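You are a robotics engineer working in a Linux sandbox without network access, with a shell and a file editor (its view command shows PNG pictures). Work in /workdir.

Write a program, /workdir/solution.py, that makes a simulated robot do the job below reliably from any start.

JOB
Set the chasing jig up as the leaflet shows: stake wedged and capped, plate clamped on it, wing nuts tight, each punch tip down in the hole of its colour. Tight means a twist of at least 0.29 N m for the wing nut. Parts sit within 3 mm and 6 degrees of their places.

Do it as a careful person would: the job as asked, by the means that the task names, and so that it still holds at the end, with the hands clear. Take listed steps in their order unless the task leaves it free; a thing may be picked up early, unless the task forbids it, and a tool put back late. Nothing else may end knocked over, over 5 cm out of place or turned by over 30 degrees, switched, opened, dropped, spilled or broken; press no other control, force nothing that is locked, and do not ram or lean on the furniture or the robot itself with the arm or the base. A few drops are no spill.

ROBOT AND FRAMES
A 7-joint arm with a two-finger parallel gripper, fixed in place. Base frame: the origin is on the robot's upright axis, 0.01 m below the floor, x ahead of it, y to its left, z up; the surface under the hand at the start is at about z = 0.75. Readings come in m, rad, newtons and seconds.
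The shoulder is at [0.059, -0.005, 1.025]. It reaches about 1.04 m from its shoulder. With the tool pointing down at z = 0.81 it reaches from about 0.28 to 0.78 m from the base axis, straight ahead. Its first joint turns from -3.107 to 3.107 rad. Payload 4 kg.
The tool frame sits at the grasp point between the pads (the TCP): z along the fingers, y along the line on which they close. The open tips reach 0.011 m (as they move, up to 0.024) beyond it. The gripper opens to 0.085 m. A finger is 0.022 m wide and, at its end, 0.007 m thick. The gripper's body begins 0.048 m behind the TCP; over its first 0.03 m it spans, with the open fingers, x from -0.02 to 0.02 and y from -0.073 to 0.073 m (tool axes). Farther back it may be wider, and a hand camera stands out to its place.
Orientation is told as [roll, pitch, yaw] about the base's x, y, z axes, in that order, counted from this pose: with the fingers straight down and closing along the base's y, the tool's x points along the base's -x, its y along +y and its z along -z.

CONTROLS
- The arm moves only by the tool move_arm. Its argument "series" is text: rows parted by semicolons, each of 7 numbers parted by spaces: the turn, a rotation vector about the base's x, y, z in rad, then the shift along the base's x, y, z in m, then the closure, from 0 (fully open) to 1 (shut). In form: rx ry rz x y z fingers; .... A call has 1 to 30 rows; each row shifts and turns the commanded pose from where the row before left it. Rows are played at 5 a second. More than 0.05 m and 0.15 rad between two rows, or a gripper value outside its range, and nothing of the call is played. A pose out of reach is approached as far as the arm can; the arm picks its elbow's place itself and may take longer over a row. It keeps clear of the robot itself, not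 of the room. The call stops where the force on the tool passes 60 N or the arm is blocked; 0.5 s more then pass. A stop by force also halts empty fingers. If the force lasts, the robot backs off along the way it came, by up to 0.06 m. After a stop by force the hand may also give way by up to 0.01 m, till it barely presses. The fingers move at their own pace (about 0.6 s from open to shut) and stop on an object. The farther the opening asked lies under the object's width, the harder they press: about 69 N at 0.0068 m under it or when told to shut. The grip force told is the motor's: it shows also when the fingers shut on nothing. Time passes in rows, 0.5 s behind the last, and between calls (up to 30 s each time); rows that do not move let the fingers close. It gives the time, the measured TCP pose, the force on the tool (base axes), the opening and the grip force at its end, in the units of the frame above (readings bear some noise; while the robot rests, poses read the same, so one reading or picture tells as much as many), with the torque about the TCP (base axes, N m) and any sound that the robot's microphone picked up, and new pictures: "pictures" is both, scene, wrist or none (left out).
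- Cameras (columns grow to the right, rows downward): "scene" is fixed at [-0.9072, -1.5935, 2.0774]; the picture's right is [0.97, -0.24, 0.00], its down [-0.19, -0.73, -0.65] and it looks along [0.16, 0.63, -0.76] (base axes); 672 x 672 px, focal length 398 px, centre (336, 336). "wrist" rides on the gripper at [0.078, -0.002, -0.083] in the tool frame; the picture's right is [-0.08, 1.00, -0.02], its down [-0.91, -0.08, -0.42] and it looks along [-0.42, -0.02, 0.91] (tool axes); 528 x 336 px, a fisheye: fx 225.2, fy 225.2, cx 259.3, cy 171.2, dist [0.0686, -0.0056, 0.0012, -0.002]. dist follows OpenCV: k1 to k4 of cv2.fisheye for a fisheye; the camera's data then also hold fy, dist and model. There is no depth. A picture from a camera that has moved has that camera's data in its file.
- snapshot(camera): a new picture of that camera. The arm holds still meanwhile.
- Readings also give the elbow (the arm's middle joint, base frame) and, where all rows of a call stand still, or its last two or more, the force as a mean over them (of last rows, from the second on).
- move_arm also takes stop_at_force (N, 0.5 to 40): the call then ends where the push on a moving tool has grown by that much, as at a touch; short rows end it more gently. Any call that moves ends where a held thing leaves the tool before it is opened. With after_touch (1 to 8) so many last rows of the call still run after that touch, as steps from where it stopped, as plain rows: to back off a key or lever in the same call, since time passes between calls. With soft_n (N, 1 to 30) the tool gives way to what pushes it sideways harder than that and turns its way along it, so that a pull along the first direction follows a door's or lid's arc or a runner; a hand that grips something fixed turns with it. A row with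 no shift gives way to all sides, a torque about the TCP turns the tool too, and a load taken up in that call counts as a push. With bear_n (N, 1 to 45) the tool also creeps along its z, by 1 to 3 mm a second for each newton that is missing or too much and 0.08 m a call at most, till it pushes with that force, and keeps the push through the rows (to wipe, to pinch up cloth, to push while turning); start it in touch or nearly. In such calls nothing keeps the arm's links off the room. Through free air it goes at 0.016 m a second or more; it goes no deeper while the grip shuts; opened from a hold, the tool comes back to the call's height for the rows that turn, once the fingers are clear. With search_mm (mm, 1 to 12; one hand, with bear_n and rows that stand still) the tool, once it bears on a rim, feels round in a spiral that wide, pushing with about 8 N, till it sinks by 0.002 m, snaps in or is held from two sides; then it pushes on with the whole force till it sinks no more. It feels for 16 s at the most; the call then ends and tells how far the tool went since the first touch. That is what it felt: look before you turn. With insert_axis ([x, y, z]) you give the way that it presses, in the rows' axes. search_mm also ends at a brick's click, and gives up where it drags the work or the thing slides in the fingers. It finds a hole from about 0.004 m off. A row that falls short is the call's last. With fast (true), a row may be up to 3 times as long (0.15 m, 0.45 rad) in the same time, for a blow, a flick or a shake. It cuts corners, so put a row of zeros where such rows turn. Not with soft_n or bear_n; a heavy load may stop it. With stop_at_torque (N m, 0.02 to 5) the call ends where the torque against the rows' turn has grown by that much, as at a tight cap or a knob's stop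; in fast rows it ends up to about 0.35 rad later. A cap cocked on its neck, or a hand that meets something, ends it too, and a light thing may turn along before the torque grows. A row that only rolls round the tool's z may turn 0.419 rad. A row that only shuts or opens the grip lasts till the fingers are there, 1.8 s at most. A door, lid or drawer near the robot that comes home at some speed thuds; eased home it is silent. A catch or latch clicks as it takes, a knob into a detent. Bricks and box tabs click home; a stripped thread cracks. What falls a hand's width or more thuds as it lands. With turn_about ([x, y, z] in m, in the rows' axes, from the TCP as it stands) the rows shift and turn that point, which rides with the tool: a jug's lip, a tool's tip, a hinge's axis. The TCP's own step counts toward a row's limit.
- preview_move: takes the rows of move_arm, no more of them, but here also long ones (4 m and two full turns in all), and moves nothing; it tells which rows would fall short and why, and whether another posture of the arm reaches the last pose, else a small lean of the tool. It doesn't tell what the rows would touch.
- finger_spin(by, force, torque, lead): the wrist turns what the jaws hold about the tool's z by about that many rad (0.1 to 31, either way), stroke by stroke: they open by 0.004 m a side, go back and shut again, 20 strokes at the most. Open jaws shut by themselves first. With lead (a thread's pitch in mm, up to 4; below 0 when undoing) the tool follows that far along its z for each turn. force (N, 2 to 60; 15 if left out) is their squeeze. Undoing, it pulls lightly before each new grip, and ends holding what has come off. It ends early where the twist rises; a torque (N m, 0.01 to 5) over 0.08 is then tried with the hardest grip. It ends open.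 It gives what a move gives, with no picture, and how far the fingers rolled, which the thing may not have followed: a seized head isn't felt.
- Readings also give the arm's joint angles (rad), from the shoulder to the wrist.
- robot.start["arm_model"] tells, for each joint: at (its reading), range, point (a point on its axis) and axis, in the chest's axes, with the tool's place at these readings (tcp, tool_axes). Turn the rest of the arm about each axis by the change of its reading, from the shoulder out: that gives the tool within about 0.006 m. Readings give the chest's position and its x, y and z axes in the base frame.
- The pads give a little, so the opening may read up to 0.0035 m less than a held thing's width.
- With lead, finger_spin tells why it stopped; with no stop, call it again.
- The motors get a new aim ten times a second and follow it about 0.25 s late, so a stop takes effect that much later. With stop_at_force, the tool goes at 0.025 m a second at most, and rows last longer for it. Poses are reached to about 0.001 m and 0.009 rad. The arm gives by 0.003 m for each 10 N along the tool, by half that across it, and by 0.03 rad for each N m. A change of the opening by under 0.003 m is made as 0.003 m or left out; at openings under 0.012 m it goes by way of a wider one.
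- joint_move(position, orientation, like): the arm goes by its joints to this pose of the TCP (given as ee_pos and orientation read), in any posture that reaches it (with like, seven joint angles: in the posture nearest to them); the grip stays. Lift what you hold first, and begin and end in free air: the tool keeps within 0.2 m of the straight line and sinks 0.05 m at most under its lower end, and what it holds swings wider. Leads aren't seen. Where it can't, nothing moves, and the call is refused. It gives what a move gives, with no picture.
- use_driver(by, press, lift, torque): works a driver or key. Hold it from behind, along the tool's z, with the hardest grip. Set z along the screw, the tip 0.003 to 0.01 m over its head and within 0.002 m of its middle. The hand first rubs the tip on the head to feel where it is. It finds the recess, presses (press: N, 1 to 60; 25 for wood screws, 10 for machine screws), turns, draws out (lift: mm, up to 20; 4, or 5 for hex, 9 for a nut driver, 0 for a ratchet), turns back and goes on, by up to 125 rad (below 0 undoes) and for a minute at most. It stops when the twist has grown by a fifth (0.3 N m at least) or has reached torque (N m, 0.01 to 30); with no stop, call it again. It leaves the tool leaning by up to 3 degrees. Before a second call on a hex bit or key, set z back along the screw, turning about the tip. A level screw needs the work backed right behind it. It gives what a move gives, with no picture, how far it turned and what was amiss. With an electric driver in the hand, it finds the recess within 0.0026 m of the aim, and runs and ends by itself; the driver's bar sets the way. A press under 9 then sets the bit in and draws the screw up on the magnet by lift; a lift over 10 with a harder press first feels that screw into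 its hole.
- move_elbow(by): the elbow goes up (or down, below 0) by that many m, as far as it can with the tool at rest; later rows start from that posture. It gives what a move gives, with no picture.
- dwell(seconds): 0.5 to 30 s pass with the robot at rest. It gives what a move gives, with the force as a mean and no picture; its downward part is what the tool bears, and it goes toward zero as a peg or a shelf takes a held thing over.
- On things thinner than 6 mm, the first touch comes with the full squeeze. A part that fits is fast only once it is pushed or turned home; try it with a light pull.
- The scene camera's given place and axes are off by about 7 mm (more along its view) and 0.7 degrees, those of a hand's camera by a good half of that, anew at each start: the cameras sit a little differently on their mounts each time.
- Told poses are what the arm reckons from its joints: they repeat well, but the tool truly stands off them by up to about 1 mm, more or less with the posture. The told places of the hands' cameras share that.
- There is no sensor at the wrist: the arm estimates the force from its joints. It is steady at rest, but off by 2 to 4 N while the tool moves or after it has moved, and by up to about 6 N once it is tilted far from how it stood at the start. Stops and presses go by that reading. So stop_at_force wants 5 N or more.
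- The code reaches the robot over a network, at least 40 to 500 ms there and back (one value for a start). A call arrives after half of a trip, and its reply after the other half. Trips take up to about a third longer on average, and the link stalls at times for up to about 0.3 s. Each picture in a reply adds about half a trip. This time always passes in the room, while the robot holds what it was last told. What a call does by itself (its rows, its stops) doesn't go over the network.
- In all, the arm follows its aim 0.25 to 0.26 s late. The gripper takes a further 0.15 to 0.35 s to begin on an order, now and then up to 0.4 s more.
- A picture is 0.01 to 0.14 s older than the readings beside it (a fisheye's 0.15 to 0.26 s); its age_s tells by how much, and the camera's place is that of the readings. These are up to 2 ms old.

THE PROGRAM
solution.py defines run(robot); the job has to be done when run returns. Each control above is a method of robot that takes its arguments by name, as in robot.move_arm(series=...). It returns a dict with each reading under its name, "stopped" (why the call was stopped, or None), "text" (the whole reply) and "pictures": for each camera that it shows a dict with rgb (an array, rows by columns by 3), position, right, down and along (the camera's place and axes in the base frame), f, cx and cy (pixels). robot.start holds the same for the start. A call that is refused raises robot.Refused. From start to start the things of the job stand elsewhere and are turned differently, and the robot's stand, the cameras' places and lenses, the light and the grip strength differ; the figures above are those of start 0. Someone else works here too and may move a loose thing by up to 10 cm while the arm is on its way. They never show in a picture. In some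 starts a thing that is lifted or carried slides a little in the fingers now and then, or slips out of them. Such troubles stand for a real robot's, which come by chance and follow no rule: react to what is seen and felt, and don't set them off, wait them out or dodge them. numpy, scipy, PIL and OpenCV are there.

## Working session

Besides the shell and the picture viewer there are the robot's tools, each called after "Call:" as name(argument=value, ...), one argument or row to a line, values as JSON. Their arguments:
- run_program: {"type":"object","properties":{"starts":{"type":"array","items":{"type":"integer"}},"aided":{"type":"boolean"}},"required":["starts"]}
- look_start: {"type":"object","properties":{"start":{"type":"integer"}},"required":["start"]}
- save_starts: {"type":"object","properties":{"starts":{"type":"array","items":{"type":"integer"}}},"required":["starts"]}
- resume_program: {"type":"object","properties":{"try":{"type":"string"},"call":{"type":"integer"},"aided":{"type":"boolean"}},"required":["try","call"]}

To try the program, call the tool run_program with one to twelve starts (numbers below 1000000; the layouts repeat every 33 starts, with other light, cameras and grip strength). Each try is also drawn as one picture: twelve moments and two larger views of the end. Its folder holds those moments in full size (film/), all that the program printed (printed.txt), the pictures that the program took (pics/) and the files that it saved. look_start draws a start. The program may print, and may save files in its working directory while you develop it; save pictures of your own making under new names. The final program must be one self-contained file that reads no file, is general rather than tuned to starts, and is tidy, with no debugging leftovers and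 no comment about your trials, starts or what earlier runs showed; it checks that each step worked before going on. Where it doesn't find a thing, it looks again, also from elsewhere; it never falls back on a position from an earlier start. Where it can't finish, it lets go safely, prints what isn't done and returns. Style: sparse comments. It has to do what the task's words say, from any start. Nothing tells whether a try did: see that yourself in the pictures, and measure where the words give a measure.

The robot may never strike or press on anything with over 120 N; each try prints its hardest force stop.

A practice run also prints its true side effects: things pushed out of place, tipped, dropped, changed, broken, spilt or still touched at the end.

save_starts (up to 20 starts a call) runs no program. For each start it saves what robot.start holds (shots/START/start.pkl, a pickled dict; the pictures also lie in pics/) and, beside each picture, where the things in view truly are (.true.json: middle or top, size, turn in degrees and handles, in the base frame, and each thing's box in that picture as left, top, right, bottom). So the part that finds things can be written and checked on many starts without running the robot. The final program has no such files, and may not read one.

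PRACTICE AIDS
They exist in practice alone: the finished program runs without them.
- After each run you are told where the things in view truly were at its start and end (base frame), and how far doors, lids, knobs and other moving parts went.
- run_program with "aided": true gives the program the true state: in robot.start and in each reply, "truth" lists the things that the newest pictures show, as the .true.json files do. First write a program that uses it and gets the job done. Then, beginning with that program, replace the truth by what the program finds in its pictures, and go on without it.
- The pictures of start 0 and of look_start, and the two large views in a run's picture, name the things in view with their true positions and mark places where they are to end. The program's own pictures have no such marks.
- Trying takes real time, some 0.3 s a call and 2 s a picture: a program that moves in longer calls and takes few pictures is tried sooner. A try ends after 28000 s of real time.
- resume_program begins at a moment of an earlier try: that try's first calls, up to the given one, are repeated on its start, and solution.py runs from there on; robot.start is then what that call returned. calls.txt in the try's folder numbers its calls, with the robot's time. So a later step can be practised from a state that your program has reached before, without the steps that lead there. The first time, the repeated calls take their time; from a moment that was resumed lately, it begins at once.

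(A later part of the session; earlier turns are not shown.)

```bash
cd /workdir && sed -n 1060,1500p solution.py
```

```text
Grip = collections.namedtuple("Grip", "cost point lines width depth room final")
GRIPS = {
    STAKE: [Grip(0, (0, 0, 62), ANY, 48.3, 8, 8, True)],
    WEDGE: [Grip(cost, (x, 0, 8.5), ACROSS, 11.6, 6, 6.5, x < -20)
            for cost, x in ((0.1, -50), (0, -38), (0.1, -28), (0, -6), (0.5, 20))],
    CAP: [Grip(0, (0, 0, 10), ANY, 56.5, 6, 7, True)],
    DOG: [Grip(0, (1, 0, 6), ACROSS, 21.2, 4, 4, True), Grip(0.4, (14, 0, 6), ACROSS, 21.2, 4, 4, True),
          Grip(0.6, (-11, 0, 6), ACROSS, 21.2, 4, 4, True), Grip(0.6, (-1.4, 0, 6), ALONG, 49.2, 4, 4, False)],
    NUT: [Grip(0, (0, 0, 14), ACROSS, 38.7, 6, 7, True), Grip(0.1, (0, 0, 16), ACROSS, 38.7, 6, 14.5, False)],
    PUNCH: [Grip(0, (0, 0, 82), ANY, 11.5, 10, 25, True)],
}

# A grasp: its cost, the tool's pose, the thing's pose in the tool once it is held, its width and the opening.
Grasp = collections.namedtuple("Grasp", "cost tool hold width opening")


class Held:
    """A thing in the fingers: its pose in the tool frame, the opening on it, where it was taken and how it looked."""

    def __init__(self, thing, hold, width, taken_at):
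        self.thing, self.hold, self.width, self.taken_at = thing, hold, width, taken_at
        self.first_hold, self.origin, self.shape = hold, thing.T, thing.kind.shape

    def tool_for(self, T):
        return T @ inv(self.hold)


def tip_reach(gap):
    return finger_outlines(gap)[0][0][0][1] * MM


def pad_spot(R, depth, limits):
    """Where on the pads (x, and how far in from the tips) a point sits best if they may sink only so far under it."""
    x, inset = np.meshgrid(np.arange(-9, 9.1, 0.5) * MM, np.linspace(1.5 * MM, depth, 12))
    merit = np.minimum(inset, 11 * MM - np.abs(x)) + 0.3 * inset - 0.1 * np.abs(x)
    for down, room in ((down @ R, room) for down, room in limits):
        merit[11 * MM * abs(down[0]) - x * down[0] + inset * down[2] > room + 1e-5] = -1
    best = np.unravel_index(merit.argmax(), merit.shape)
    return (x[best], inset[best]) if merit[best] > 0 else None


def makeshift_grips(thing):
    """Grips across any level line on which the pads would meet the thing about face to face."""
    middle = thing.kind.middle / thing.kind.mm
    points = thing.kind.shape.points / thing.kind.mm - middle
    for angle, offset in itertools.product(ALL_ROUND[:12], (0, -7, 7)):
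        x, y, _ = axes = rot(EZ * angle).T @ thing.T[:3, :3]
        u, v, w = axes @ points[abs(points @ x - offset) < 10].T
        near, far = v < v.min() + 0.5, v > v.max() - 0.5
        skew = max(u[near].min() - u[far].max(), u[far].min() - u[near].max(), 0) / np.ptp(v)
        if skew < 0.25 and np.ptp(v) < 60:
            point = middle + [offset, (v.min() + v.max()) / 2, min(w[near].mean(), w[far].mean())] @ axes
            yield Grip(1.5 + 5 * skew + abs(offset) / 14, point, (y, -y), np.ptp(v), 5, 99, False)


def side_grasps(thing, final):
    """Grasps with the closing line level, and for a mere move also ones that lean sideways."""
    kind, mm, floor = thing.kind, thing.kind.mm, thing.floor
    pitches = np.arange(-70, 71, 10) * DEG
    if final and kind is not PUNCH:
        pitches = [] if not upright(thing.T) else [0] if kind is NUT else pitches
    grips = [(grip, pitches) for grip in GRIPS[kind] if grip.final or not final]
    if not final:
        grips += [(grip, [0]) for grip in makeshift_grips(thing)]
    for grip, pitches in grips:
        for line, pitch in itertools.product(np.array(grip.lines) @ thing.T[:3, :3].T, pitches):
            y, sink = unit(line * [1, 1, 0]), max(0.0, abs(line[2]) * grip.width * mm / 2 - 1.5 * MM)
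            point, width = apply(thing.T, np.array(grip.point) * mm) - EZ * sink, grip.width * mm * (line @ y)
            clearance = np.clip(point[2] - floor - 3 * MM, 0.4 * MM, 1.6 * MM)
            R = rot(y * pitch) @ np.c_[np.cross(EZ, y), y, -EZ]
            limits = [(-EZ, point[2] - floor - clearance), (-thing.T[:3, 2], grip.room * mm)]
            spot = abs(line[2]) < 0.4 and pad_spot(R, grip.depth * mm, limits)
            if not spot:
                continue
            tool = pose(point - R @ [spot[0], 0, tip_reach(width) - spot[1]], R)
            cost = grip.cost + 1.5 * abs(pitch) + max(0, 3.5 - spot[1] / MM) / 2 + 50 * sink
            hold = inv(tool) @ thing.T
            # The stake is heavy at full stretch, and the camera should see the wedge's tip.
            cost += 40 * overreach(tool) * (kind is STAKE) + 1.2 * (kind is WEDGE and hold[0, 0] < 0)
            for extra, slack in ((0, 0.016), (0.7, 0.008)):
                yield Grasp(cost + extra, tool, hold, width, width + slack)
            for roll in np.array([-16, -7, 7, 16] if kind in (WEDGE, DOG) and not final else []) * DEG:
                if (width + 0.011) * abs(roll) < spot[1] + MM:
                    leaning = shifted(turned(tool, R[:, 0] * roll, point), EZ * (width / 2 + 0.009) * abs(roll))
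                    yield Grasp(cost + 1.5 + 4 * abs(roll), leaning, hold, width, width + 0.008)


def rim_grasps(plate):
    """Pinches of the plate's sloping wall, with one finger under it and just above the table."""
    for angle, side, roll in itertools.product(ALL_ROUND, (-1, 1), np.array([54, 48, 40, 32]) * DEG):
        tip = apply(plate.T, (EZ * 13.5 - heading(angle) * 67) * PLATE.mm)
        axes = [plate.T[:3, :3] @ hand(angle - side * np.pi / 2, 0, side * a) for a in (roll, np.pi / 2 - PLATE_SLOPE)]
        tool, level = (pose(tip - R[:, 2] * tip_reach(0), R) for R in axes)
        opening = 2 * ((13.5 * PLATE.mm - 1.5 * MM) / np.sin(roll) - 7.5 * MM)
        yield Grasp(5 * abs(50 * DEG - roll), tool, inv(level) @ plate.T, 0.004, opening)


def head_grasps(stake):
    """For a stake that lies in a tight place: grasps that lean round its axis, and pinches of its head's faces."""
    axis, width = stake.T[:3, 2], 22.8 * STAKE.mm
    for grasp, roll in itertools.product(side_grasps(stake, False), np.array([-24, -12, 12, 24]) * DEG):
        if grasp.width > 45 * STAKE.mm:
            tool = shifted(turned(grasp.tool, axis * roll, stake.middle), EZ * 0.008 * abs(roll))
            yield grasp._replace(cost=grasp.cost + 4 * abs(roll), tool=tool, hold=inv(tool) @ stake.T)
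    for y, pitch in itertools.product((axis, -axis), np.arange(-45, 46, 15) * DEG):
        z = rot(axis * pitch) @ unit(axis * axis[2] - EZ)
        tip = apply(stake.T, EZ * 61.8 * STAKE.mm) - z * 15.5 * STAKE.mm
        tool = pose(tip - z * tip_reach(width), np.c_[np.cross(y, z), y, z])
        yield Grasp(2 + abs(pitch), tool, inv(tool) @ stake.T, width, width + 0.016)


def grasps(thing, final):
    def clears_palm(grasp):
        x, _, z = apply(grasp.hold, thing.kind.hull).T
        return not ((z < -0.042) & (abs(x) < 0.025) | (z < -0.06) & (abs(x) < 0.045)).any()

    yield from rim_grasps(thing) if thing.kind is PLATE else filter(clears_palm, side_grasps(thing, final))
    if thing.kind is STAKE and abs(thing.T[2, 2]) < 0.4 and not final:
        yield from head_grasps(thing)


@functools.lru_cache(None)
def finger_points(gap_mm):
    points = []
    for outline, half in finger_outlines(gap_mm * MM):
        for a, b in zip(np.array(outline), np.roll(outline, 1, axis=0)):
            points += [(x, side * y, z) for y, z in np.linspace(a, b, int(norm(b - a) / 9) + 1, endpoint=False)
                       for side in (-1, 1) for x in np.linspace(-half, half, int(half / 4) + 2)]
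    return np.array(points) * MM


def body_points(eye):
    """Points on the gripper's body and its plug, the wrist, the camera and its bracket, in the tool frame."""
    rings = [lifted(circle(36 if z > -110 else 48, n=14), z) for z in range(-66, -340, -18)]
    rings += itertools.product([-54], (-16, 0, 16), (-83, -105, -127))
    x, y, z = eye / MM
    rings += [lifted(circle(radius, x - inward, y, 10), z + dz)
              for radius, inward, dz in ((8, 0, 8), (21, 0, 2), (24, -2, -12), (24, 0, -28), (24, 15, -45))]
    return np.vstack(rings) * MM


class Terrain:
    """Heights that the hand has to stay above, widened by a small, a middling and a large margin."""

    def __init__(self, bench, things, body):
        heights = np.maximum(bench.clutter, bench.relief(things))
        self.bench, self.body, self.costs = bench, body, {}
        self.maps = [cv2.dilate(heights, disc(radius)) for radius in (1, 4, 11)]

    def depth(self, points, margin):
        return (self.bench.at(self.maps[margin], points) - points[:, 2]).max()

    def cost(self, T, gap):
        """How awkward and how tight a tool pose is; infinite where it can't be taken."""
        key = (T.round(4) + 0.0).tobytes(), gap
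        if key not in self.costs:
            fingers, body = apply(T, finger_points(round(gap / MM))), apply(T, self.body)
            if self.depth(fingers, 0) > -0.001 or self.depth(body, 1) > -0.003:
                self.costs[key] = np.inf
            else:
                self.costs[key] = (strain(T) + 0.8 * (self.depth(fingers, 1) > 0)
                                   + 0.2 * (self.depth(fingers, 2) > 0) + 0.5 * (self.depth(body, 2) > -0.015))
        return self.costs[key]

    def sweep(self, stops, gap, *load):
        """How deep the hand and its load reach into the heights, step by step along some postures."""
        points = np.vstack([finger_points(round(gap / MM)), self.body, *load])
        for a, b in zip(stops, stops[1:]):
            for q in np.linspace(a, b, int(norm((b - a) * [0.8, 0.7, 0.4, 0.5, 0.3, 0.3, 0.15]) / 0.02) + 2):
                yield self.depth(apply(tool_at(q), points), 1)

    def cheapest(self, options, limit=np.inf, toll=None):
        """Of options (cost, [(tool pose, gap, weight), ...], result), the total cost and the result of the best."""
        best = None
        for cost, stations, result in sorted(options, key=lambda option: option[0]):
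            for T, gap, weight in stations:
                if cost < limit:
                    cost += weight * self.cost(T, gap)
            if toll and cost < limit:
                cost += toll(*result)
            if cost < limit:
                limit, best = cost, result
        return limit, best


# ---------------------------------------------------------------- getting about and looking

SURVEY = [(-0.1, 0.15), (0, 0.38), (0.22, 0.36), (0.2, 0.1), (0.2, -0.15), (0.24, -0.38), (0, -0.42), (-0.1, -0.2)]
CALIBRATION = [(50, 0), (90, 25), (130, 0), (180, -22), (230, 0), (270, 25), (310, 0)]
TUCKED = (0.1, 0, 1.45, 0, 1.5)
# Slanting views: how many, the height to aim at, the axis to look across, and the turns to tell apart.
SLANTS = {STAKE: (2, 18, ORIGIN, range(0, 180, 15)), WEDGE: (1, 9, EX, (0, 180)),
          NUT: (1, 10, EY, ()), PUNCH: (0, 77, ORIGIN, ())}


def lookalikes(thing):
    """The poses that look much like a thing's own from above."""
    kind, T = thing.kind, thing.T
    if upright(T):
        return [turned(T, EZ * turn * DEG, thing.middle) for turn in SLANTS[kind][3]]
    spot = flat(np.r_[thing.middle[:2], thing.floor], bearing(T[:3, 2]))
    return [spot @ rest for rest, _ in kind.rests[1:]]


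class Scout:
    """Moves the hand over the bench and keeps the knowledge of it up to date."""

    def __init__(self, robot):
        self.arm, self.bench, self.held, self.shunned, self.leniency = Arm(robot), None, None, [], 0.0
        self.camera = inv(self.arm.tool) @ self.arm.view().camera()

    def eye_pose(self, R, point, distance):
        """The tool pose with these axes from which the camera sees a point clear of the fingers, and the ray."""
        ray = R @ self.camera[:3, :3] @ rot(EX * 12 * DEG)[:, 2]
        return pose(point - distance * ray - R @ self.camera[:3, 3], R), ray

    def look_from_high(self, R, point, distance):
        T = self.eye_pose(R, point, distance)[0]
        if np.isfinite(strain(T)):
            self.arm.swing(posture(T), T)
        return self.arm.look()

    def find_jig(self):
        """Finds the jig, and from views all round it the size of things and the camera's true place."""
        arm, view = self.arm, self.arm.view()
        JIG.resize(1)
        top = (norm(chroma(view.rgb) - view.table_colour()) < 0.1) & (view.clear > 0)
        spots = view.on_level(np.argwhere(top)[:, ::-1], 0.745)
        ahead = bearing(np.unique(np.round(spots[norm(spots[:, :2]) < 0.85] / 0.03), axis=0).sum(axis=0))
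        for swing, yaw in itertools.product((0, 0.35, -0.35, 0.7, -0.7), (180, 130)):
            toward = ahead + swing
            view = self.look_from_high(hand(toward + yaw * DEG, -10 * DEG), heading(toward) * 0.48 + EZ * 0.78, 0.36)
            fits = [Fit(JIG.shape, [view], sized_pose, guess, [0.02, 0.02, 0.003, 0.1, 0.1], (8, 6, 4, 3))
                    for guess in jig_guesses(view, 0.745)]
            fit = max(fits, key=lambda fit: fit.quality, default=None)
            if fit and fit.quality > 0.65:
                break
        else:
            raise Trouble("the jig was not found")
        centre = apply(sized_pose(fit.x), [0, -0.03, 0.08])
        self.views = [view] + [self.look_from_high(hand(bearing(centre) + yaw * DEG, pitch * DEG), centre,
                                                   0.28 if pitch else 0.24) for yaw, pitch in CALIBRATION]
        fit = Fit(JIG.shape, self.views, sized_pose, np.r_[fit.x, np.zeros(6)],
                  [0.01, 0.01, 0.02, 0.05, 0.05] + [0.004] * 3 + [0.007] * 3, (10, 8, 6, 4, 3, 2, 2), calibrate=True)
        if fit.quality < 0.7:
            raise Trouble("the views of the jig do not agree")
        arm.optics.mount = fit.x[5:]
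        arm.optics.green = np.median([view.table_colour() for view in self.views], axis=0)
        self.camera = inv(view.tool) @ view.camera()
        for kind in KINDS:
            kind.resize(fit.x[4])
        self.bench = Bench(flat(fit.x[:3], fit.x[3]), self.views)

    def terrain(self, thing=None):
        return Terrain(self.bench, self.bench.others(thing), body_points(self.camera[:3, 3]))

    def dislike(self, T):
        """A cost for poses like those where something went wrong."""
        return sum(1.5 for bad in self.shunned if norm((T - bad)[:3, 3]) < 0.08 and np.trace(T[:3, :3].T @ bad[:3, :3]) > 2.8)

    def route(self, T, later, terrain):
        """The lowest way across for the hand and its load: a pose above the present one, postures, and a pose above T."""
        def too_near(stops):
            return (depth > -0.02 for depth in terrain.sweep(stops, arm.gap, *load))

        arm, load = self.arm, [apply(self.held.hold, self.held.thing.kind.hull)] if self.held else []
        heights = np.arange(min(arm.aim[2, 3], T[2, 3], self.bench.z + 0.36), self.bench.z + 0.45, 0.02)
        for inward, height in itertools.product((0, 0.4, 1), heights):
            A, B = above(arm.aim, height), above(T, height)
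            a, b = posture_like(A, arm.joints), posture(B, T, *later)
            tucked = [q + inward * (np.r_[q[0], TUCKED, q[6]] - q) for q in (a, b)]
            stops = [a, *(tucked if inward else level_way(a, b) if self.held else ()), b]
            if not any(too_near(stops)):
                break
        # A hand that already stands too near something may leave by the highest way.
        return A, None if any(itertools.dropwhile(bool, too_near(stops))) else stops[1:], B

    def travel(self, T, *later):
        """Up, across and down to T, in a posture that suits the later poses too."""
        arm = self.arm
        A, stops, B = self.route(T, later, self.terrain(self.held and self.held.thing))
        across = stops and arm.line(A) and all(map(arm.swing, stops[:-1])) and arm.swing(stops[-1], B)
        if not (across and (B is T or arm.line(T, 0.022))):
            self.shunned.append(T)
            raise Trouble("the way was not free")

    def look_at(self, point, distances, ray_cost, thing=None):
        """Takes a picture of a point from the handiest place."""
        terrain, sight, options = self.terrain(), self.terrain(thing), []
        for yaw, pitch, (rank, distance) in itertools.product(ALL_ROUND, np.arange(-50, 51, 10) * DEG, enumerate(distances)):
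            T, ray = self.eye_pose(hand(yaw, pitch), point, distance)
            line = point - np.outer(np.arange(0.02, 0.16, 0.008), ray)
            blocked = 3 * (sight.depth(line, 0) > 0) + (sight.depth(line, 1) > 0) + 0.4 * (sight.depth(line, 2) > 0)
            turn = abs(wrist_turn(T) - self.arm.joints[6])
            cost = ray_cost(ray) + 0.5 * rank + 0.15 * turn + self.dislike(T) + (blocked if thing else 0)
            options.append((cost, [(shifted(T, -0.015 * EZ), self.arm.gap, 0.5), (T, self.arm.gap, 1)], T))
        _, T = terrain.cheapest(options)
        if T is None:
            raise Trouble("there is no place to look from")
        self.travel(T)
        return self.arm.look()

    def look_down(self, point, distances=(0.2, 0.25, 0.3), thing=None):
        return self.look_at(point, distances, lambda ray: 8 * (1 + ray[2]), thing)

    def look_aslant(self, thing, earlier=()):
        def cost(ray):
            seen_before = any(unit(ray[:2]) @ unit((thing.middle - view.eye)[:2]) > 0.85 for view in earlier)
            return 8 * (ray[2] + 0.6) ** 2 + 4 * seen_before + 2 * (ray @ thing.T[:3, :3] @ crosswise) ** 2

        _, height, crosswise, _ = SLANTS[thing.kind]
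        return self.look_at(apply(thing.T, EZ * height * thing.kind.mm), (0.17, 0.21, 0.26), cost, thing)

    def survey(self):
        """Looks over the whole table and lists the loose things."""
        bench, views = self.bench, []
        self.arm.jaws(OPEN)
        for x, y in SURVEY:
            with contextlib.suppress(Trouble):
                views.append(self.look_down(apply(bench.jig, [x, y, 0]), (0.33, 0.29, 0.4, 0.46)))
                bench.chart(self.views + views)
        self.shunned += [view.tool for view in views]
        self.views = views
        bench.take_stock(views, 0.52 - self.leniency)
        for thing in bench.loose:
            if thing.kind is PUNCH and not band_colour(thing, views, unhidden(bench.others(thing))).any():
                with contextlib.suppress(Trouble):
                    views = views + [self.look_aslant(thing)]
                    bench.match_punches(views)

    def look_close(self, thing):
        """Finds a thing from close above its place, and gives the view."""
        for _ in range(3):
            view = self.look_down(thing.middle, (0.24, 0.28) if thing.kind is PLATE else (0.18, 0.22, 0.27), thing)
            found = self.bench.sightings(thing, [view], thing.middle, 0.04, 0.72 - 1.5 * self.leniency)
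            if not found:
                raise Gone(thing)
            off, thing.T = norm(found[0].middle - thing.middle), found[0].T
            if off < 0.015:
                break
        self.bench.chart([view], afresh=False)
        return view

    def inspect(self, thing):
        """Finds a loose thing's exact pose; what the view from above leaves open, slanting ones tell."""
        kind, keep = thing.kind, unhidden(self.bench.others(thing))
        if kind is PUNCH and upright(thing.T):
            return self.inspect_punch(thing, keep)
        views = [self.look_close(thing)]
        if kind in SLANTS and lookalikes(thing):
            for _ in range(SLANTS[kind][0]):
                views.append(self.look_aslant(thing, views[1:]))
            thing.T = refined(kind, lookalikes(thing), views, keep)[1].T

    def inspect_punch(self, punch, keep):
        view = self.look_aslant(punch)
        score, seen = refined(PUNCH, [punch.T], [view], keep)
        punch.T = seen.T
        if score < 0.55 or self.bench.likeness(punch, [view])[punch.hole] < ALIKE:
            self.survey()
            raise Trouble("the punch is not where it was")

    def find_again(self, thing):
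        """Looks for a thing round the place where it last was, and then over the whole table."""
        centre, views, tried = np.r_[thing.middle[:2], self.bench.z], [], []
        self.arm.jaws(OPEN)
        for x, y in [(0, 0), *circle(0.045, n=3)]:
            with contextlib.suppress(Trouble):
                views.append(self.look_down(centre + [x, y, 0], (0.27, 0.32, 0.38)))
            for seen in self.bench.sightings(thing, views, centre, 0.16, 0.62 - self.leniency)[:4]:
                if all(norm(seen.middle - spot) > 0.02 for spot in tried):
                    thing.T = seen.T
                    tried.append(seen.middle)
                    with contextlib.suppress(Trouble):
                        return self.look_close(thing)
        self.survey()


# ---------------------------------------------------------------- taking and putting

# Tilts from which a thing that is let go on the table settles on its foot, with their costs.
TILTS = {NUT: [(15 * DEG, 0.8), (24 * DEG, 2)], DOG: [(45 * DEG, 1)]}
SLID = 0.28


def lean(T):
    return np.arccos(np.clip(-T[2, 2], -1, 1))


def way_in(T, height):
    """The poses by which the hand comes down to T; fingers that lie one above the other end along themselves."""
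    back = shifted(T, -T[:3, 2] * (0.025 if abs(T[2, 1]) > 0.1 else 0))
    return [raised(back, back[2, 3] + height), back, T]


def spun(T, turns):
    return [T @ flat(ORIGIN, turn) for turn in turns]


class Handler(Scout):
    """Takes loose things, and puts them down or into their places."""

    def room_round(self, thing, level):
        """For each cell, how far it is from the table's edge and from anything else that stands above a level."""
        bench = self.bench
        free = np.maximum(bench.clutter, bench.relief(bench.others(thing))) <= level + 2 * MM
        return ndimage.distance_transform_edt(free & (bench.table > 0)) * CELL

    def free_places(self, thing):
        """Costs, turns and spots of a few clear places on the table, in easy reach and not far from a thing."""
        bench, kind, room = self.bench, thing.kind, self.room_round(thing, self.bench.z)
        spare = room - kind.radius * (0.4 if kind is WEDGE else 1)
        cost = (120 * np.maximum(0.13 - spare, 0) ** 2 + 2 * norm(bench.grid - thing.middle) + 99 * (spare < 0.015)
                + 16 * np.maximum(abs(norm(bench.grid[..., :2]) - 0.56) - 0.08, 0))
        for (i, j), yaw in itertools.product(peaks(-cost, 41, -50)[:5], ALL_ROUND[::2]):
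            if bench.at(room, apply(resting(kind, rot(EZ * yaw), bench.grid[i, j]), kind.hull)).min() > 0.014:
                yield cost[i, j], rot(EZ * yaw), bench.grid[i, j]

    def best_move(self, terrain, grasps, targets, way, limit, toll=None):
        """The cost, and the grasp and target, of the easiest move; `targets(grasp)` gives costs and poses."""
        def taking(grasp):
            stations = [(T, grasp.opening, weight) for T, weight in zip(way_in(grasp.tool, 0.05)[::-1], (1, 0.1, 0.3))]
            return terrain.cheapest([(grasp.cost + self.dislike(grasp.tool), stations, None)], limit + 1)[0]

        def putting(grasp, cost, target):
            T = target @ inv(grasp.hold)
            cost += lean(T) + 8 * max(0, lean(T) - 55 * DEG) + self.dislike(T) + 0.25 * abs(wrist_turn(T) - wrist_turn(grasp.tool))
            return cost, [(T, grasp.width + 0.01, 1), (shifted(T, -0.06 * way), grasp.width, 0.3)], (grasp, target)

        best = None
        for grasp in sorted(grasps, key=lambda grasp: grasp.cost):
            cost = taking(grasp) if grasp.cost < limit else limit
            if cost < limit:
                limit, move = terrain.cheapest([putting(grasp, cost + extra, T) for extra, T in targets(grasp)], limit, toll)
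                best = move or best
        return limit, best

    def plan(self, thing, goals, way):
        """A grasp and where to take the thing: to one of its goals, or first to where it can be taken better."""
        def to_goal(T, limit=np.inf):
            return self.best_move(terrain, grasps(Thing(kind, T), True), lambda _: [(0, goal) for goal in goals], way, limit)
```

```bash
cd /workdir && sed -n 1500,1943p solution.py
```

```text
            return self.best_move(terrain, grasps(Thing(kind, T), True), lambda _: [(0, goal) for goal in goals], way, limit)

        def righted(grasp):
            axis = unit(np.cross(grasp.hold[2, :3], -EZ))
            return [(cost + extra + then, resting(kind, R @ rot(axis * tilt), spot))
                    for tilt, extra in [(0, 0)] + TILTS.get(kind, []) for (cost, R, spot), then in zip(places, onward)]

        def crosswise(grasp):
            axis = unit(thing.T[:3, 2] - 0.01 * grasp.tool[:3, 2])
            level = rot(unit(np.cross(axis, EZ)) * max(0, -np.arcsin(axis[2]))) @ thing.T[:3, :3]
            return [(cost + 3 * abs(heading(bearing(spot)) @ R @ level[:, 2]), resting(kind, R @ level, spot))
                    for cost, R, spot in places]

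        def climb(grasp, target):
            a, b = posture(grasp.tool), posture(target @ inv(grasp.hold))
            return 12 * np.clip(max(terrain.sweep([a, *level_way(a, b), b], grasp.width)), 0, EASEL)

        terrain, kind = self.terrain(thing), thing.kind
        cost, move = to_goal(thing.T)
        if cost < 5 + 4 * thing.moves:
            return *move, True
        places, final = list(self.free_places(thing)), True
        onward = [to_goal(resting(kind, R, spot), 10)[0] for _, R, spot in places if kind is not PUNCH]
        detours = [(righted, 0.5)] + [(crosswise, 6 + 4 * thing.moves)] * (not upright(thing.T))
        for targets, price in detours:
            total, detour = self.best_move(terrain, grasps(thing, False), targets, -EZ, cost - price, climb)
            if detour:
                cost, move, final = total, detour, False
        return move and (*move, final)

    def drag(self, thing):
        """Draws a low thing out of a tight place under the tips of the shut fingers; a punch goes lengthwise."""
        arm, terrain, room = self.arm, self.terrain(thing), self.room_round(thing, thing.floor)
        top, leans, options = thing.middle + EZ * (thing.middle[2] - thing.floor), np.array([0, -12, 12, -27, 27]) * DEG, []
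        starts = [(pose(top - R @ [aside, 0, tip_reach(0)], R), aside) for aside in (0, -0.007, 0.007)
                  for R in itertools.starmap(hand, itertools.product(ALL_ROUND, leans, leans[:3]))]
        starts = [(T, 3 * lean(T) + 150 * abs(aside) + self.dislike(T)) for T, aside in starts if terrain.cost(T, 0) < np.inf]
        for way, length in itertools.product(ANY, (0.06, 0.11, 0.16)):
            widths = self.bench.at(room, np.linspace(top, top + way * length, 16))
            rolls = thing.kind is PUNCH and abs(way @ thing.T[:3, 2]) < 0.96
            if widths.min() > min(widths[0] - CELL, thing.kind.radius) and not rolls:
                cost = 40 * max(0, 0.1 - widths[-1]) + 10 * abs(norm((top + way * length)[:2]) - 0.56) + 8 * length
                options += [(cost + extra, [(shifted(T, way * length * t), 0, 0.5) for t in (0, 1, 0.5)], (T, way * length))
                            for T, extra in starts]
        _, move = terrain.cheapest(options)
        if not move or top[2] - thing.floor > 0.055:
            raise Trouble(f"the {thing.kind.name} can't be taken where it lies")
        T, shift = move
        arm.jaws(0)
        self.travel(shifted(T, EZ * 0.02), T)
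        self.shunned.append(T)
        left = arm.press(T, -EZ, 5, 0.008)
        if left < 0.008:
            arm.play([arm.aim] * 8 + between(arm.aim, shifted(arm.aim, shift), 0.004), bear_n=9, insert_axis=[0, 0, -1])
        arm.move(EZ * 0.03)
        self.find_again(thing)

    def take(self, thing, grasp):
        arm, kind, keep = self.arm, thing.kind, unhidden(self.bench.others(thing))
        arm.jaws(min(arm.gap, grasp.opening))
        self.travel(way_in(grasp.tool, 0.04)[0], grasp.tool)
        arm.jaws(grasp.opening)
        score, seen = refined(kind, [thing.T], [arm.look()], keep)
        if score < 0.4 or norm(seen.middle - thing.middle) > 0.005:
            self.shunned.append(grasp.tool)
            raise Trouble("the punch has moved") if kind is PUNCH else Gone(thing)
        shift = (seen.middle - thing.middle) * [0.6, 0.6, 0]
        thing.T, path = shifted(thing.T, shift), way_in(shifted(grasp.tool, shift), 0.04)
        if not (arm.play(path[1:], stop_at_force=9) and self.pinch(thing, grasp._replace(tool=path[-1]))):
            self.shunned.append(grasp.tool)
            arm.play(way_in(arm.aim, 0.04)[1::-1])
            raise Trouble(f"the {kind.name} was not gripped")
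        if kind not in (PLATE, PUNCH):
            held, view = self.held, arm.look()
            held.hold = held.first_hold = self.seen_hold(view, held.hold, (0.7, 0.4, 0.05, 0.1, 0.1, 1.5), (4, 3, 2))[1]
            held.shape = imprint(kind.shape, view.tool @ held.hold, view, keep)
        arm.move(EZ * (0.055 if kind is PUNCH else 0.015), 0.008)
        if overreach(arm.aim) and (arm.aim - arm.tool)[2, 3] > 0.004:
            # At full stretch the shoulder lifts a load only once it is drawn in.
            arm.move(EZ * 0.01 - heading(bearing(thing.middle)) * 0.07, 0.005, stop_at_force=12)
        self.check_grip()

    def pinch(self, thing, grasp):
        """Shuts the fingers on a thing, feeling for the table first where they must reach right down to it."""
        arm = self.arm
        arm.settle(grasp.tool)
        lowest = apply(grasp.tool, finger_points(round(grasp.width / MM)))[:, 2].min()
        if thing.kind is NUT and lowest < thing.floor + 1.5 * MM:
            arm.jaws(grasp.width + 0.008)
            arm.move(-EZ * 0.006, 0.001, stop_at_force=5)
        hold = inv(arm.tool) @ grasp.tool @ grasp.hold
        arm.jaws(grasp.width - (0.005 if thing.kind is CAP else 0.012))
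        if -0.0036 < arm.gap - grasp.width < (0.008 if thing.kind is PLATE else 0.0038):
            self.held = Held(thing, hold, min(arm.gap, grasp.width), arm.tool)
        else:
            arm.jaws(max(grasp.opening, arm.gap + 0.008))
        return self.held

    def check_grip(self):
        arm, held = self.arm, self.held
        if "left the tool" in (arm.reply["stopped"] or "") or arm.gap < max(held.width - 0.004, 0.0005):
            raise Trouble(f"the {held.thing.kind.name} slipped")

    def seen_hold(self, view, guess, spread, reaches):
        """Merit and result of fitting the held thing; the spread is in mm and degrees across, along the grip and up."""
        def place(x):
            return shifted(turned(view.tool @ guess, axes @ x[3:], pads), axes @ x[:3])

        pads = apply(view.tool, EZ * (tip_reach(view.gap) - 0.005))
        axes = rot(EZ * (bearing(view.tool[:3, 1]) - np.pi / 2))
        shape, keep = self.held.shape, unhidden(self.bench.others(self.held.thing))
        fit = Fit(shape, [view], place, np.zeros(6), np.multiply(spread, [MM] * 3 + [DEG] * 3), reaches, keep)
        return fit.quality + agreement(shape, fit.T, [view], keep)[0], inv(view.tool) @ fit.T

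    def reseat(self, view, proof=SLID):
        """Sees where the held thing has slid to, if that fits the view better than its first hold by so much."""
        self.check_grip()
        held, kind = self.held, self.held.thing.kind
        held.hold = held.first_hold
        still = self.seen_hold(view, held.hold, (0.5,) * 6, (3, 2))[0]
        sags, tilts = range(0, 19 if kind in (STAKE, PUNCH) else 10, 3), (0, -7, 7) if kind is PUNCH else (0,)
        sagged = [shifted(turned(held.hold, EY * tilt * DEG, EZ * 0.015), -view.tool[2, :3] * sag * MM)
                  for sag in sags for tilt in tilts]
        merit, hold = max((self.seen_hold(view, guess, (1, 0.3, 3, 0.3, 4, 0.3), (8, 6, 4, 3, 2)) for guess in sagged),
                          key=lambda pair: pair[0])
        if merit > still + proof:
            held.hold = hold
        held.thing.T = view.tool @ held.hold

    def carry(self, *targets):
        """Takes the held thing to the first of some poses."""
        self.travel(*map(self.held.tool_for, targets))

    def put_back(self):
        """Returns whatever is still in the fingers to where it was taken."""
        arm, held = self.arm, self.held
        arm.play([arm.aim] * 3)
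        if arm.gap < OPEN * (1 - arm.closure) + (0.0015 if arm.closure < 1 else 0.0005):
            held.thing.T, self.held = arm.tool @ held.hold, None
            raise Gone(held.thing)
        if held.thing.kind is PUNCH and upright(held.origin):
            self.insert(held.origin, -EZ, 45 * PUNCH.mm)
        else:
            self.travel(shifted(held.taken_at, EZ * 0.04), held.taken_at)
            arm.press(held.taken_at, -EZ, 6, 0)
        self.let_go()
        held.thing.T = held.origin

    def let_go(self):
        arm, thing = self.arm, self.held.thing
        thing.T, self.held = arm.tool @ self.held.hold, None
        arm.jaws(arm.gap + 0.011)
        hover, back, _ = way_in(arm.aim, 0.04)
        arm.line(back, 0.005)
        arm.line(hover, 0.015)

    def set_down(self, target):
        self.carry(shifted(target, EZ * 0.02), target)
        self.reseat(self.arm.look())
        self.arm.press(self.held.tool_for(target), -EZ, 6, 0.003)
        self.held.thing.moves += 1
        self.let_go()

    def jig_shift(self, view, point):
        """By how much the jig near a point seems shifted from where the arm now stands."""
        hidden = unhidden(self.bench.others(self.bench.placed[0]))
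        fit = Fit(JIG.shape, [view], lambda x: shifted(self.bench.jig, x), np.zeros(3), np.array([0.5, 0.5, 0.1]) * MM, (4, 3, 2),
                  lambda points, eye: (norm(points - point) < 0.1) & hidden(points, eye))
        return fit.x

    def insert(self, goal, way, depth):
        """Feeds the held thing along a way to its goal; it enters its seat a depth before that."""
        arm, held = self.arm, self.held
        # A thing that has sagged in the fingers comes home early.
        slack = 0.003 if held.thing.kind is WEDGE else 0.45 * depth
        self.carry(shifted(goal, -way * (depth + max(slack, 0.015))), goal)
        for proof in (SLID, 0, np.inf):
            view = arm.look()
            self.reseat(view, proof)
            home = held.tool_for(shifted(goal, self.jig_shift(view, goal[:3, 3] - way * depth)))
            arm.line(shifted(home, -way * (depth + 0.004)), 0.01)
            arm.settle(shifted(home, -way * (depth + 0.003)))
            left = arm.press(home, way, 8, 0.002)
            self.check_grip()
            if left > min(slack, 0.003):
                arm.play([arm.aim] * 2, bear_n=10, search_mm=3, insert_axis=way.tolist())
                left = arm.press(home, way, 10, 0.002)
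                self.check_grip()
            if left < slack:
                return
            arm.move(-way * (depth - left + 0.01), 0.004)
        raise Trouble(f"the {held.thing.kind.name} did not go in")


# ---------------------------------------------------------------- the job

STAKE_SEAT, WEDGE_SEAT, CAP_SEAT, PLATE_SEAT, PUNCH_SEAT = 32, -19, 96, 112.5, BOARD_TOP
DOG_TOP, HUB = POST_TOP + 9.8, 14.8
# The twist to aim at and the least to accept, in N m; both allow for the error of the torque reading.
TWIST, TIGHT = 0.6, 0.45
TRIES = 10


class Job(Handler):
    def seat(self, x, y, z, frame=np.eye(4)):
        return self.bench.jig @ frame @ pose(np.array([x, y, z]) * JIG.mm)

    def nearest(self, things, kind, T):
        things = [thing for thing in things if thing.kind is kind]
        if not things:
            self.survey()
            raise Trouble(f"no {kind.name} was found")
        return min(things, key=lambda thing: norm(thing.middle - T[:3, 3]))

    def fetch(self, thing, goals, way=-EZ):
        """Takes a thing in a grasp that suits one of the goals, and gives that goal."""
        for _ in range(4):
            self.inspect(thing)
            move = self.plan(thing, goals, way)
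            if not move:
                self.drag(thing)
                continue
            grasp, target, final = move
            self.take(thing, grasp)
            if final:
                return target
            self.set_down(target)
        raise Trouble(f"the {thing.kind.name} could not be taken the right way")

    def confirm(self, thing, goal):
        """Checks that a thing sits in its place, with further looks if the first leaves doubt."""
        bench, view = self.bench, self.arm.look()
        for _ in range(3):
            score, seen = refined(thing.kind, [goal], [view], unhidden(bench.others(thing)))
            if score > 0.45 and norm((seen.T - goal)[:3, 3]) < 0.003:
                thing.T = goal
                return bench.file(thing, bench.placed)
            self.shunned.append(view.tool)
            view = self.look_at(apply(goal, thing.kind.middle), (0.19, 0.24), lambda ray: 8 * (ray[2] + 0.75) ** 2, thing)
        raise Trouble(f"the {thing.kind.name} is not in its place")

    def fit_part(self, kind, goals, depth):
        self.fit_thing(self.nearest(self.bench.loose, kind, goals[0]), goals, depth)

    def fit_thing(self, thing, goals, depth):
        goal = self.fetch(thing, goals)
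        self.insert(goal, -EZ, depth * JIG.mm)
        self.let_go()
        self.confirm(thing, goal)

    def push(self, thing, options, past, force):
        """Pushes a thing with the side of the shut fingers; an option is a cost, the point to end at, and the way."""
        arm, moves = self.arm, []
        for (cost, end, way), yaw, tilt in itertools.product(options, (0, np.pi), np.arange(-10, 41, 10) * DEG):
            R = rot(EZ * bearing(way)) @ rot(-EY * tilt) @ hand(yaw)
            T = pose(end - R @ [0.011 * np.sign(R[:, 0] @ way), 0, tip_reach(0)], R)
            cost += abs(tilt - (10 * DEG if thing.kind is WEDGE else 0)) * 3 + self.dislike(T)
            moves.append((cost, [(shifted(T, way * by), 0, 1) for by in (0.004, -0.026)], (T, way)))
        _, move = self.terrain(thing).cheapest(moves)
        if not move:
            raise Trouble(f"there is no room to push the {thing.kind.name}")
        T, way = move
        arm.jaws(0)
        self.travel(shifted(T, -way * 0.026), T)
        arm.settle(shifted(T, -way * 0.025))
        left = arm.press(T, way, force, past, 0.002)
        arm.move(-way * 0.015)
        arm.move(EZ * 0.04)
        arm.jaws(0.06)
        return left

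    def stake(self):
        self.fit_part(STAKE, spun(self.seat(0, 0, STAKE_SEAT), (0, np.pi)), BLOCK_TOP - STAKE_SEAT)

    def feed_wedge(self):
        goal, way = self.seat(-34, 0, SLOT_FLOOR + 1), self.bench.jig[:3, 0]
        wedge = self.nearest(self.bench.loose, WEDGE, goal)
        self.fetch(wedge, [goal], way)
        self.insert(goal, unit(way - 0.035 * EZ), 66 * JIG.mm)
        self.let_go()
        self.bench.file(wedge, self.bench.placed)

    def drive_wedge(self):
        goal = self.seat(WEDGE_SEAT, 0, SLOT_FLOOR)
        wedge = self.nearest(self.bench.placed, WEDGE, goal)
        if abs(self.push(wedge, [(0, apply(goal, np.array([-60.5, 0, 9]) * JIG.mm), goal[:3, 0])], 0.012, 9)) > 0.0045:
            raise Trouble("the wedge did not go home")
        self.confirm(wedge, goal)

    def cap(self):
        self.fit_part(CAP, spun(self.seat(0, 0, CAP_SEAT), ALL_ROUND), 9)

    def lay_plate(self):
        goals = spun(self.seat(0, 0, PLATE_SEAT), ALL_ROUND)
        plate = self.nearest(self.bench.loose, PLATE, goals[0])
        goal = self.fetch(plate, goals)
        self.carry(shifted(goal, EZ * 0.05), goal)
        self.check_grip()
        left = self.arm.press(self.held.tool_for(goal), -EZ, 6, 0.0)
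        if left > 0.012:
            raise Trouble("the plate did not come down on the cap")
        self.let_go()
        self.bench.file(plate, self.bench.placed)

    def centre_plate(self):
        bench, goal = self.bench, self.seat(0, 0, PLATE_SEAT)
        plate = self.nearest(bench.placed, PLATE, goal)
        for tolerance in np.array([1.2, 1.4, 1.6, 2, 2.4]) * MM:
            self.arm.jaws(OPEN)
            view = self.look_down(goal[:3, 3], (0.22, 0.26))
            score, seen = refined(PLATE, [shifted(goal, by) for by in (ORIGIN, *lifted(circle(0.006, n=6), 0))],
                                  [view], unhidden(bench.others(plate)))
            off, plate.T = (seen.T - goal)[:3, 3], seen.T
            if score < 0.5:
                break
            if norm(off) < tolerance:
                return
            nudges = [(20 * (1 + unit(off) @ way), goal[:3, 3] + (EZ * 11 - way * 79.2) * JIG.mm, way) for way in ANY]
            self.push(plate, nudges, 0, 8)
        raise Trouble("the plate is not centred")

    def dog(self, post):
        self.fit_part(DOG, [self.seat(STUD, 0, POST_TOP, post)], STUD_TOP - POST_TOP)

    def nut_on_stud(self, nut, view, post):
        """Sees how a nut on its stud is turned, and gives its height above the dog."""
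        seat, keep = self.seat(STUD, 0, DOG_TOP, post), unhidden(self.bench.others(nut))
        poses = [Fit(NUT.shape, [view], lambda x: seat @ flat(x[:3], x[3]), [0, 0, height, yaw],
                     [0.0002, 0.0002, 0.004, 0.2], (6, 4, 3, 2), keep).T
                 for height in (0, 0.004, 0.008) for yaw in ALL_ROUND[:12]]
        (support, _, colour), T = max(((agreement(NUT.shape, T, [view], keep), T) for T in poses), key=lambda pair: pair[0][0])
        score = support + 0.25 * min(colour[0] - colour[1], 1)
        if score < 0.48:
            raise Trouble("the wing nut is not seen on its stud")
        nut.T = T
        return (T - seat)[2, 3]

    def start_nut(self, post):
        goals = spun(self.seat(STUD, 0, STUD_TOP - 4, post), ALL_ROUND)
        nut = self.nearest(self.bench.loose, NUT, goals[0])
        self.fetch(nut, goals)
        self.insert(min(goals, key=lambda T: abs(posture(self.held.tool_for(T))[6] - 1.5)), -EZ, 4 * JIG.mm)
        self.arm.twist(-np.pi, bear_n=4, stop_at_torque=0.5)
        self.let_go()
        self.nut_on_stud(nut, self.arm.look(), post)
        self.bench.file(nut, self.bench.placed)

    def tighten_nut(self, post):
        """Turns a nut by its hub in half turns; once it bites, the pads' edges drive the wings."""
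        arm, wide = self.arm, 39 * NUT.mm + 0.012
        spot = self.seat(STUD, 0, DOG_TOP + 3, post)[:3, 3] + EZ * tip_reach(HUB * NUT.mm)
        nut = self.nearest(self.bench.placed, NUT, pose(spot))
        first = (yaw_of(nut.T) - bearing(spot)) % np.pi
        T = pose(spot, hand(bearing(spot) + np.pi / 2 + first))
        arm.jaws(wide)
        self.travel(shifted(T, EZ * 0.03), T)
        self.nut_on_stud(nut, arm.look(), post)
        idle = [arm.torque]
        if abs(nut.T[:3, 0] @ T[:3, 0]) > 0.2 or not arm.line(T, stop_at_force=9):
            raise Trouble("the fingers did not get round the wing nut")
        for stroke in [first] + [np.pi] * 20:
            arm.settle(pose(spot, hand(bearing(-arm.tool[:3, 0]))))
            idle.append(arm.torque)
            arm.jaws(0.004)
            free = arm.twist(-stroke, stop_at_torque=0.4)
            if not free or arm.torque > np.mean(idle) + 0.35:
                break
            arm.jaws(wide)
            arm.twist(np.pi)
        twists = [0, 0]
        while min(twists[-2:]) < TWIST and len(twists) < 26:
            arm.twist(-3 * DEG)
            twists.append(arm.torque - np.mean(idle))
        borne = arm.torque
        arm.jaws(wide)
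        borne -= arm.torque
        arm.move(EZ * 0.03)
        if self.nut_on_stud(nut, arm.look(), post) > 0.004 + self.leniency / 40 or borne < TIGHT:
            raise Trouble("the wing nut is not tight")
        print(f"Wing nut tightened with {borne:.2f} N m.")

    def punch(self, hole):
        goals = spun(self.seat(*HOLES[hole], PUNCH_SEAT), ALL_ROUND)
        punch = self.nearest([thing for thing in self.bench.loose if thing.hole == hole], PUNCH, goals[0])
        self.fit_thing(punch, goals, RACK_TOP - PUNCH_SEAT)

    def review(self):
        goal = self.seat(0, 0, PLATE_SEAT)
        self.arm.jaws(OPEN)
        self.look_down(goal[:3, 3], (0.26, 0.3, 0.22))
        self.confirm(self.nearest(self.bench.placed, PLATE, goal), goal)

    def steps(self):
        steps = [("find the jig", self.find_jig), ("find the parts", self.survey), ("set the stake", self.stake),
                 ("feed the wedge", self.feed_wedge), ("drive the wedge", self.drive_wedge), ("cap the stake", self.cap),
                 ("lay the plate", self.lay_plate), ("centre the plate", self.centre_plate)]
        steps += [(f"set dog {i}", functools.partial(self.dog, post)) for i, post in enumerate(POSTS, 1)]
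        for i, post in enumerate(POSTS, 1):
            steps += [(f"start wing nut {i}", functools.partial(self.start_nut, post)),
                      (f"tighten wing nut {i}", functools.partial(self.tighten_nut, post))]
        steps += [(f"rack punch {i + 1}", functools.partial(self.punch, i)) for i in range(len(HOLES))]
        return steps + [("check the clamped plate", self.review)]

    def attempt(self, step):
        """Does a step, and after a trouble puts things straight and does it again."""
        trouble, self.shunned = None, []
        for failures in range(TRIES):
            self.leniency = 0.02 * failures
            try:
                if self.held:
                    self.put_back()
                if isinstance(trouble, Gone):
                    self.find_again(trouble.thing)
                if self.bench and failures in (3, 6):
                    self.survey()
                return step()
            except Trouble as error:
                trouble = error
        raise trouble

    def withdraw(self):
        """Sets down whatever is held, and lifts the hand clear."""
        arm = self.arm
        if self.held:
            with contextlib.suppress(Trouble):
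                self.put_back()
        if self.held:
            arm.move(-EZ * (arm.tool[2, 3] - self.bench.z), stop_at_force=6)
            self.let_go()
        if self.bench:
            arm.line(above(arm.aim, self.bench.z + 0.28))


def run(robot):
    job = Job(robot)
    steps = job.steps()
    try:
        while steps:
            job.attempt(steps[0][1])
            del steps[0]
        print("The chasing jig is set up.")
    except Exception as trouble:
        print(f"Stopped because {trouble}. Not done: {', '.join(name for name, _ in steps)}.")
    job.withdraw()
```

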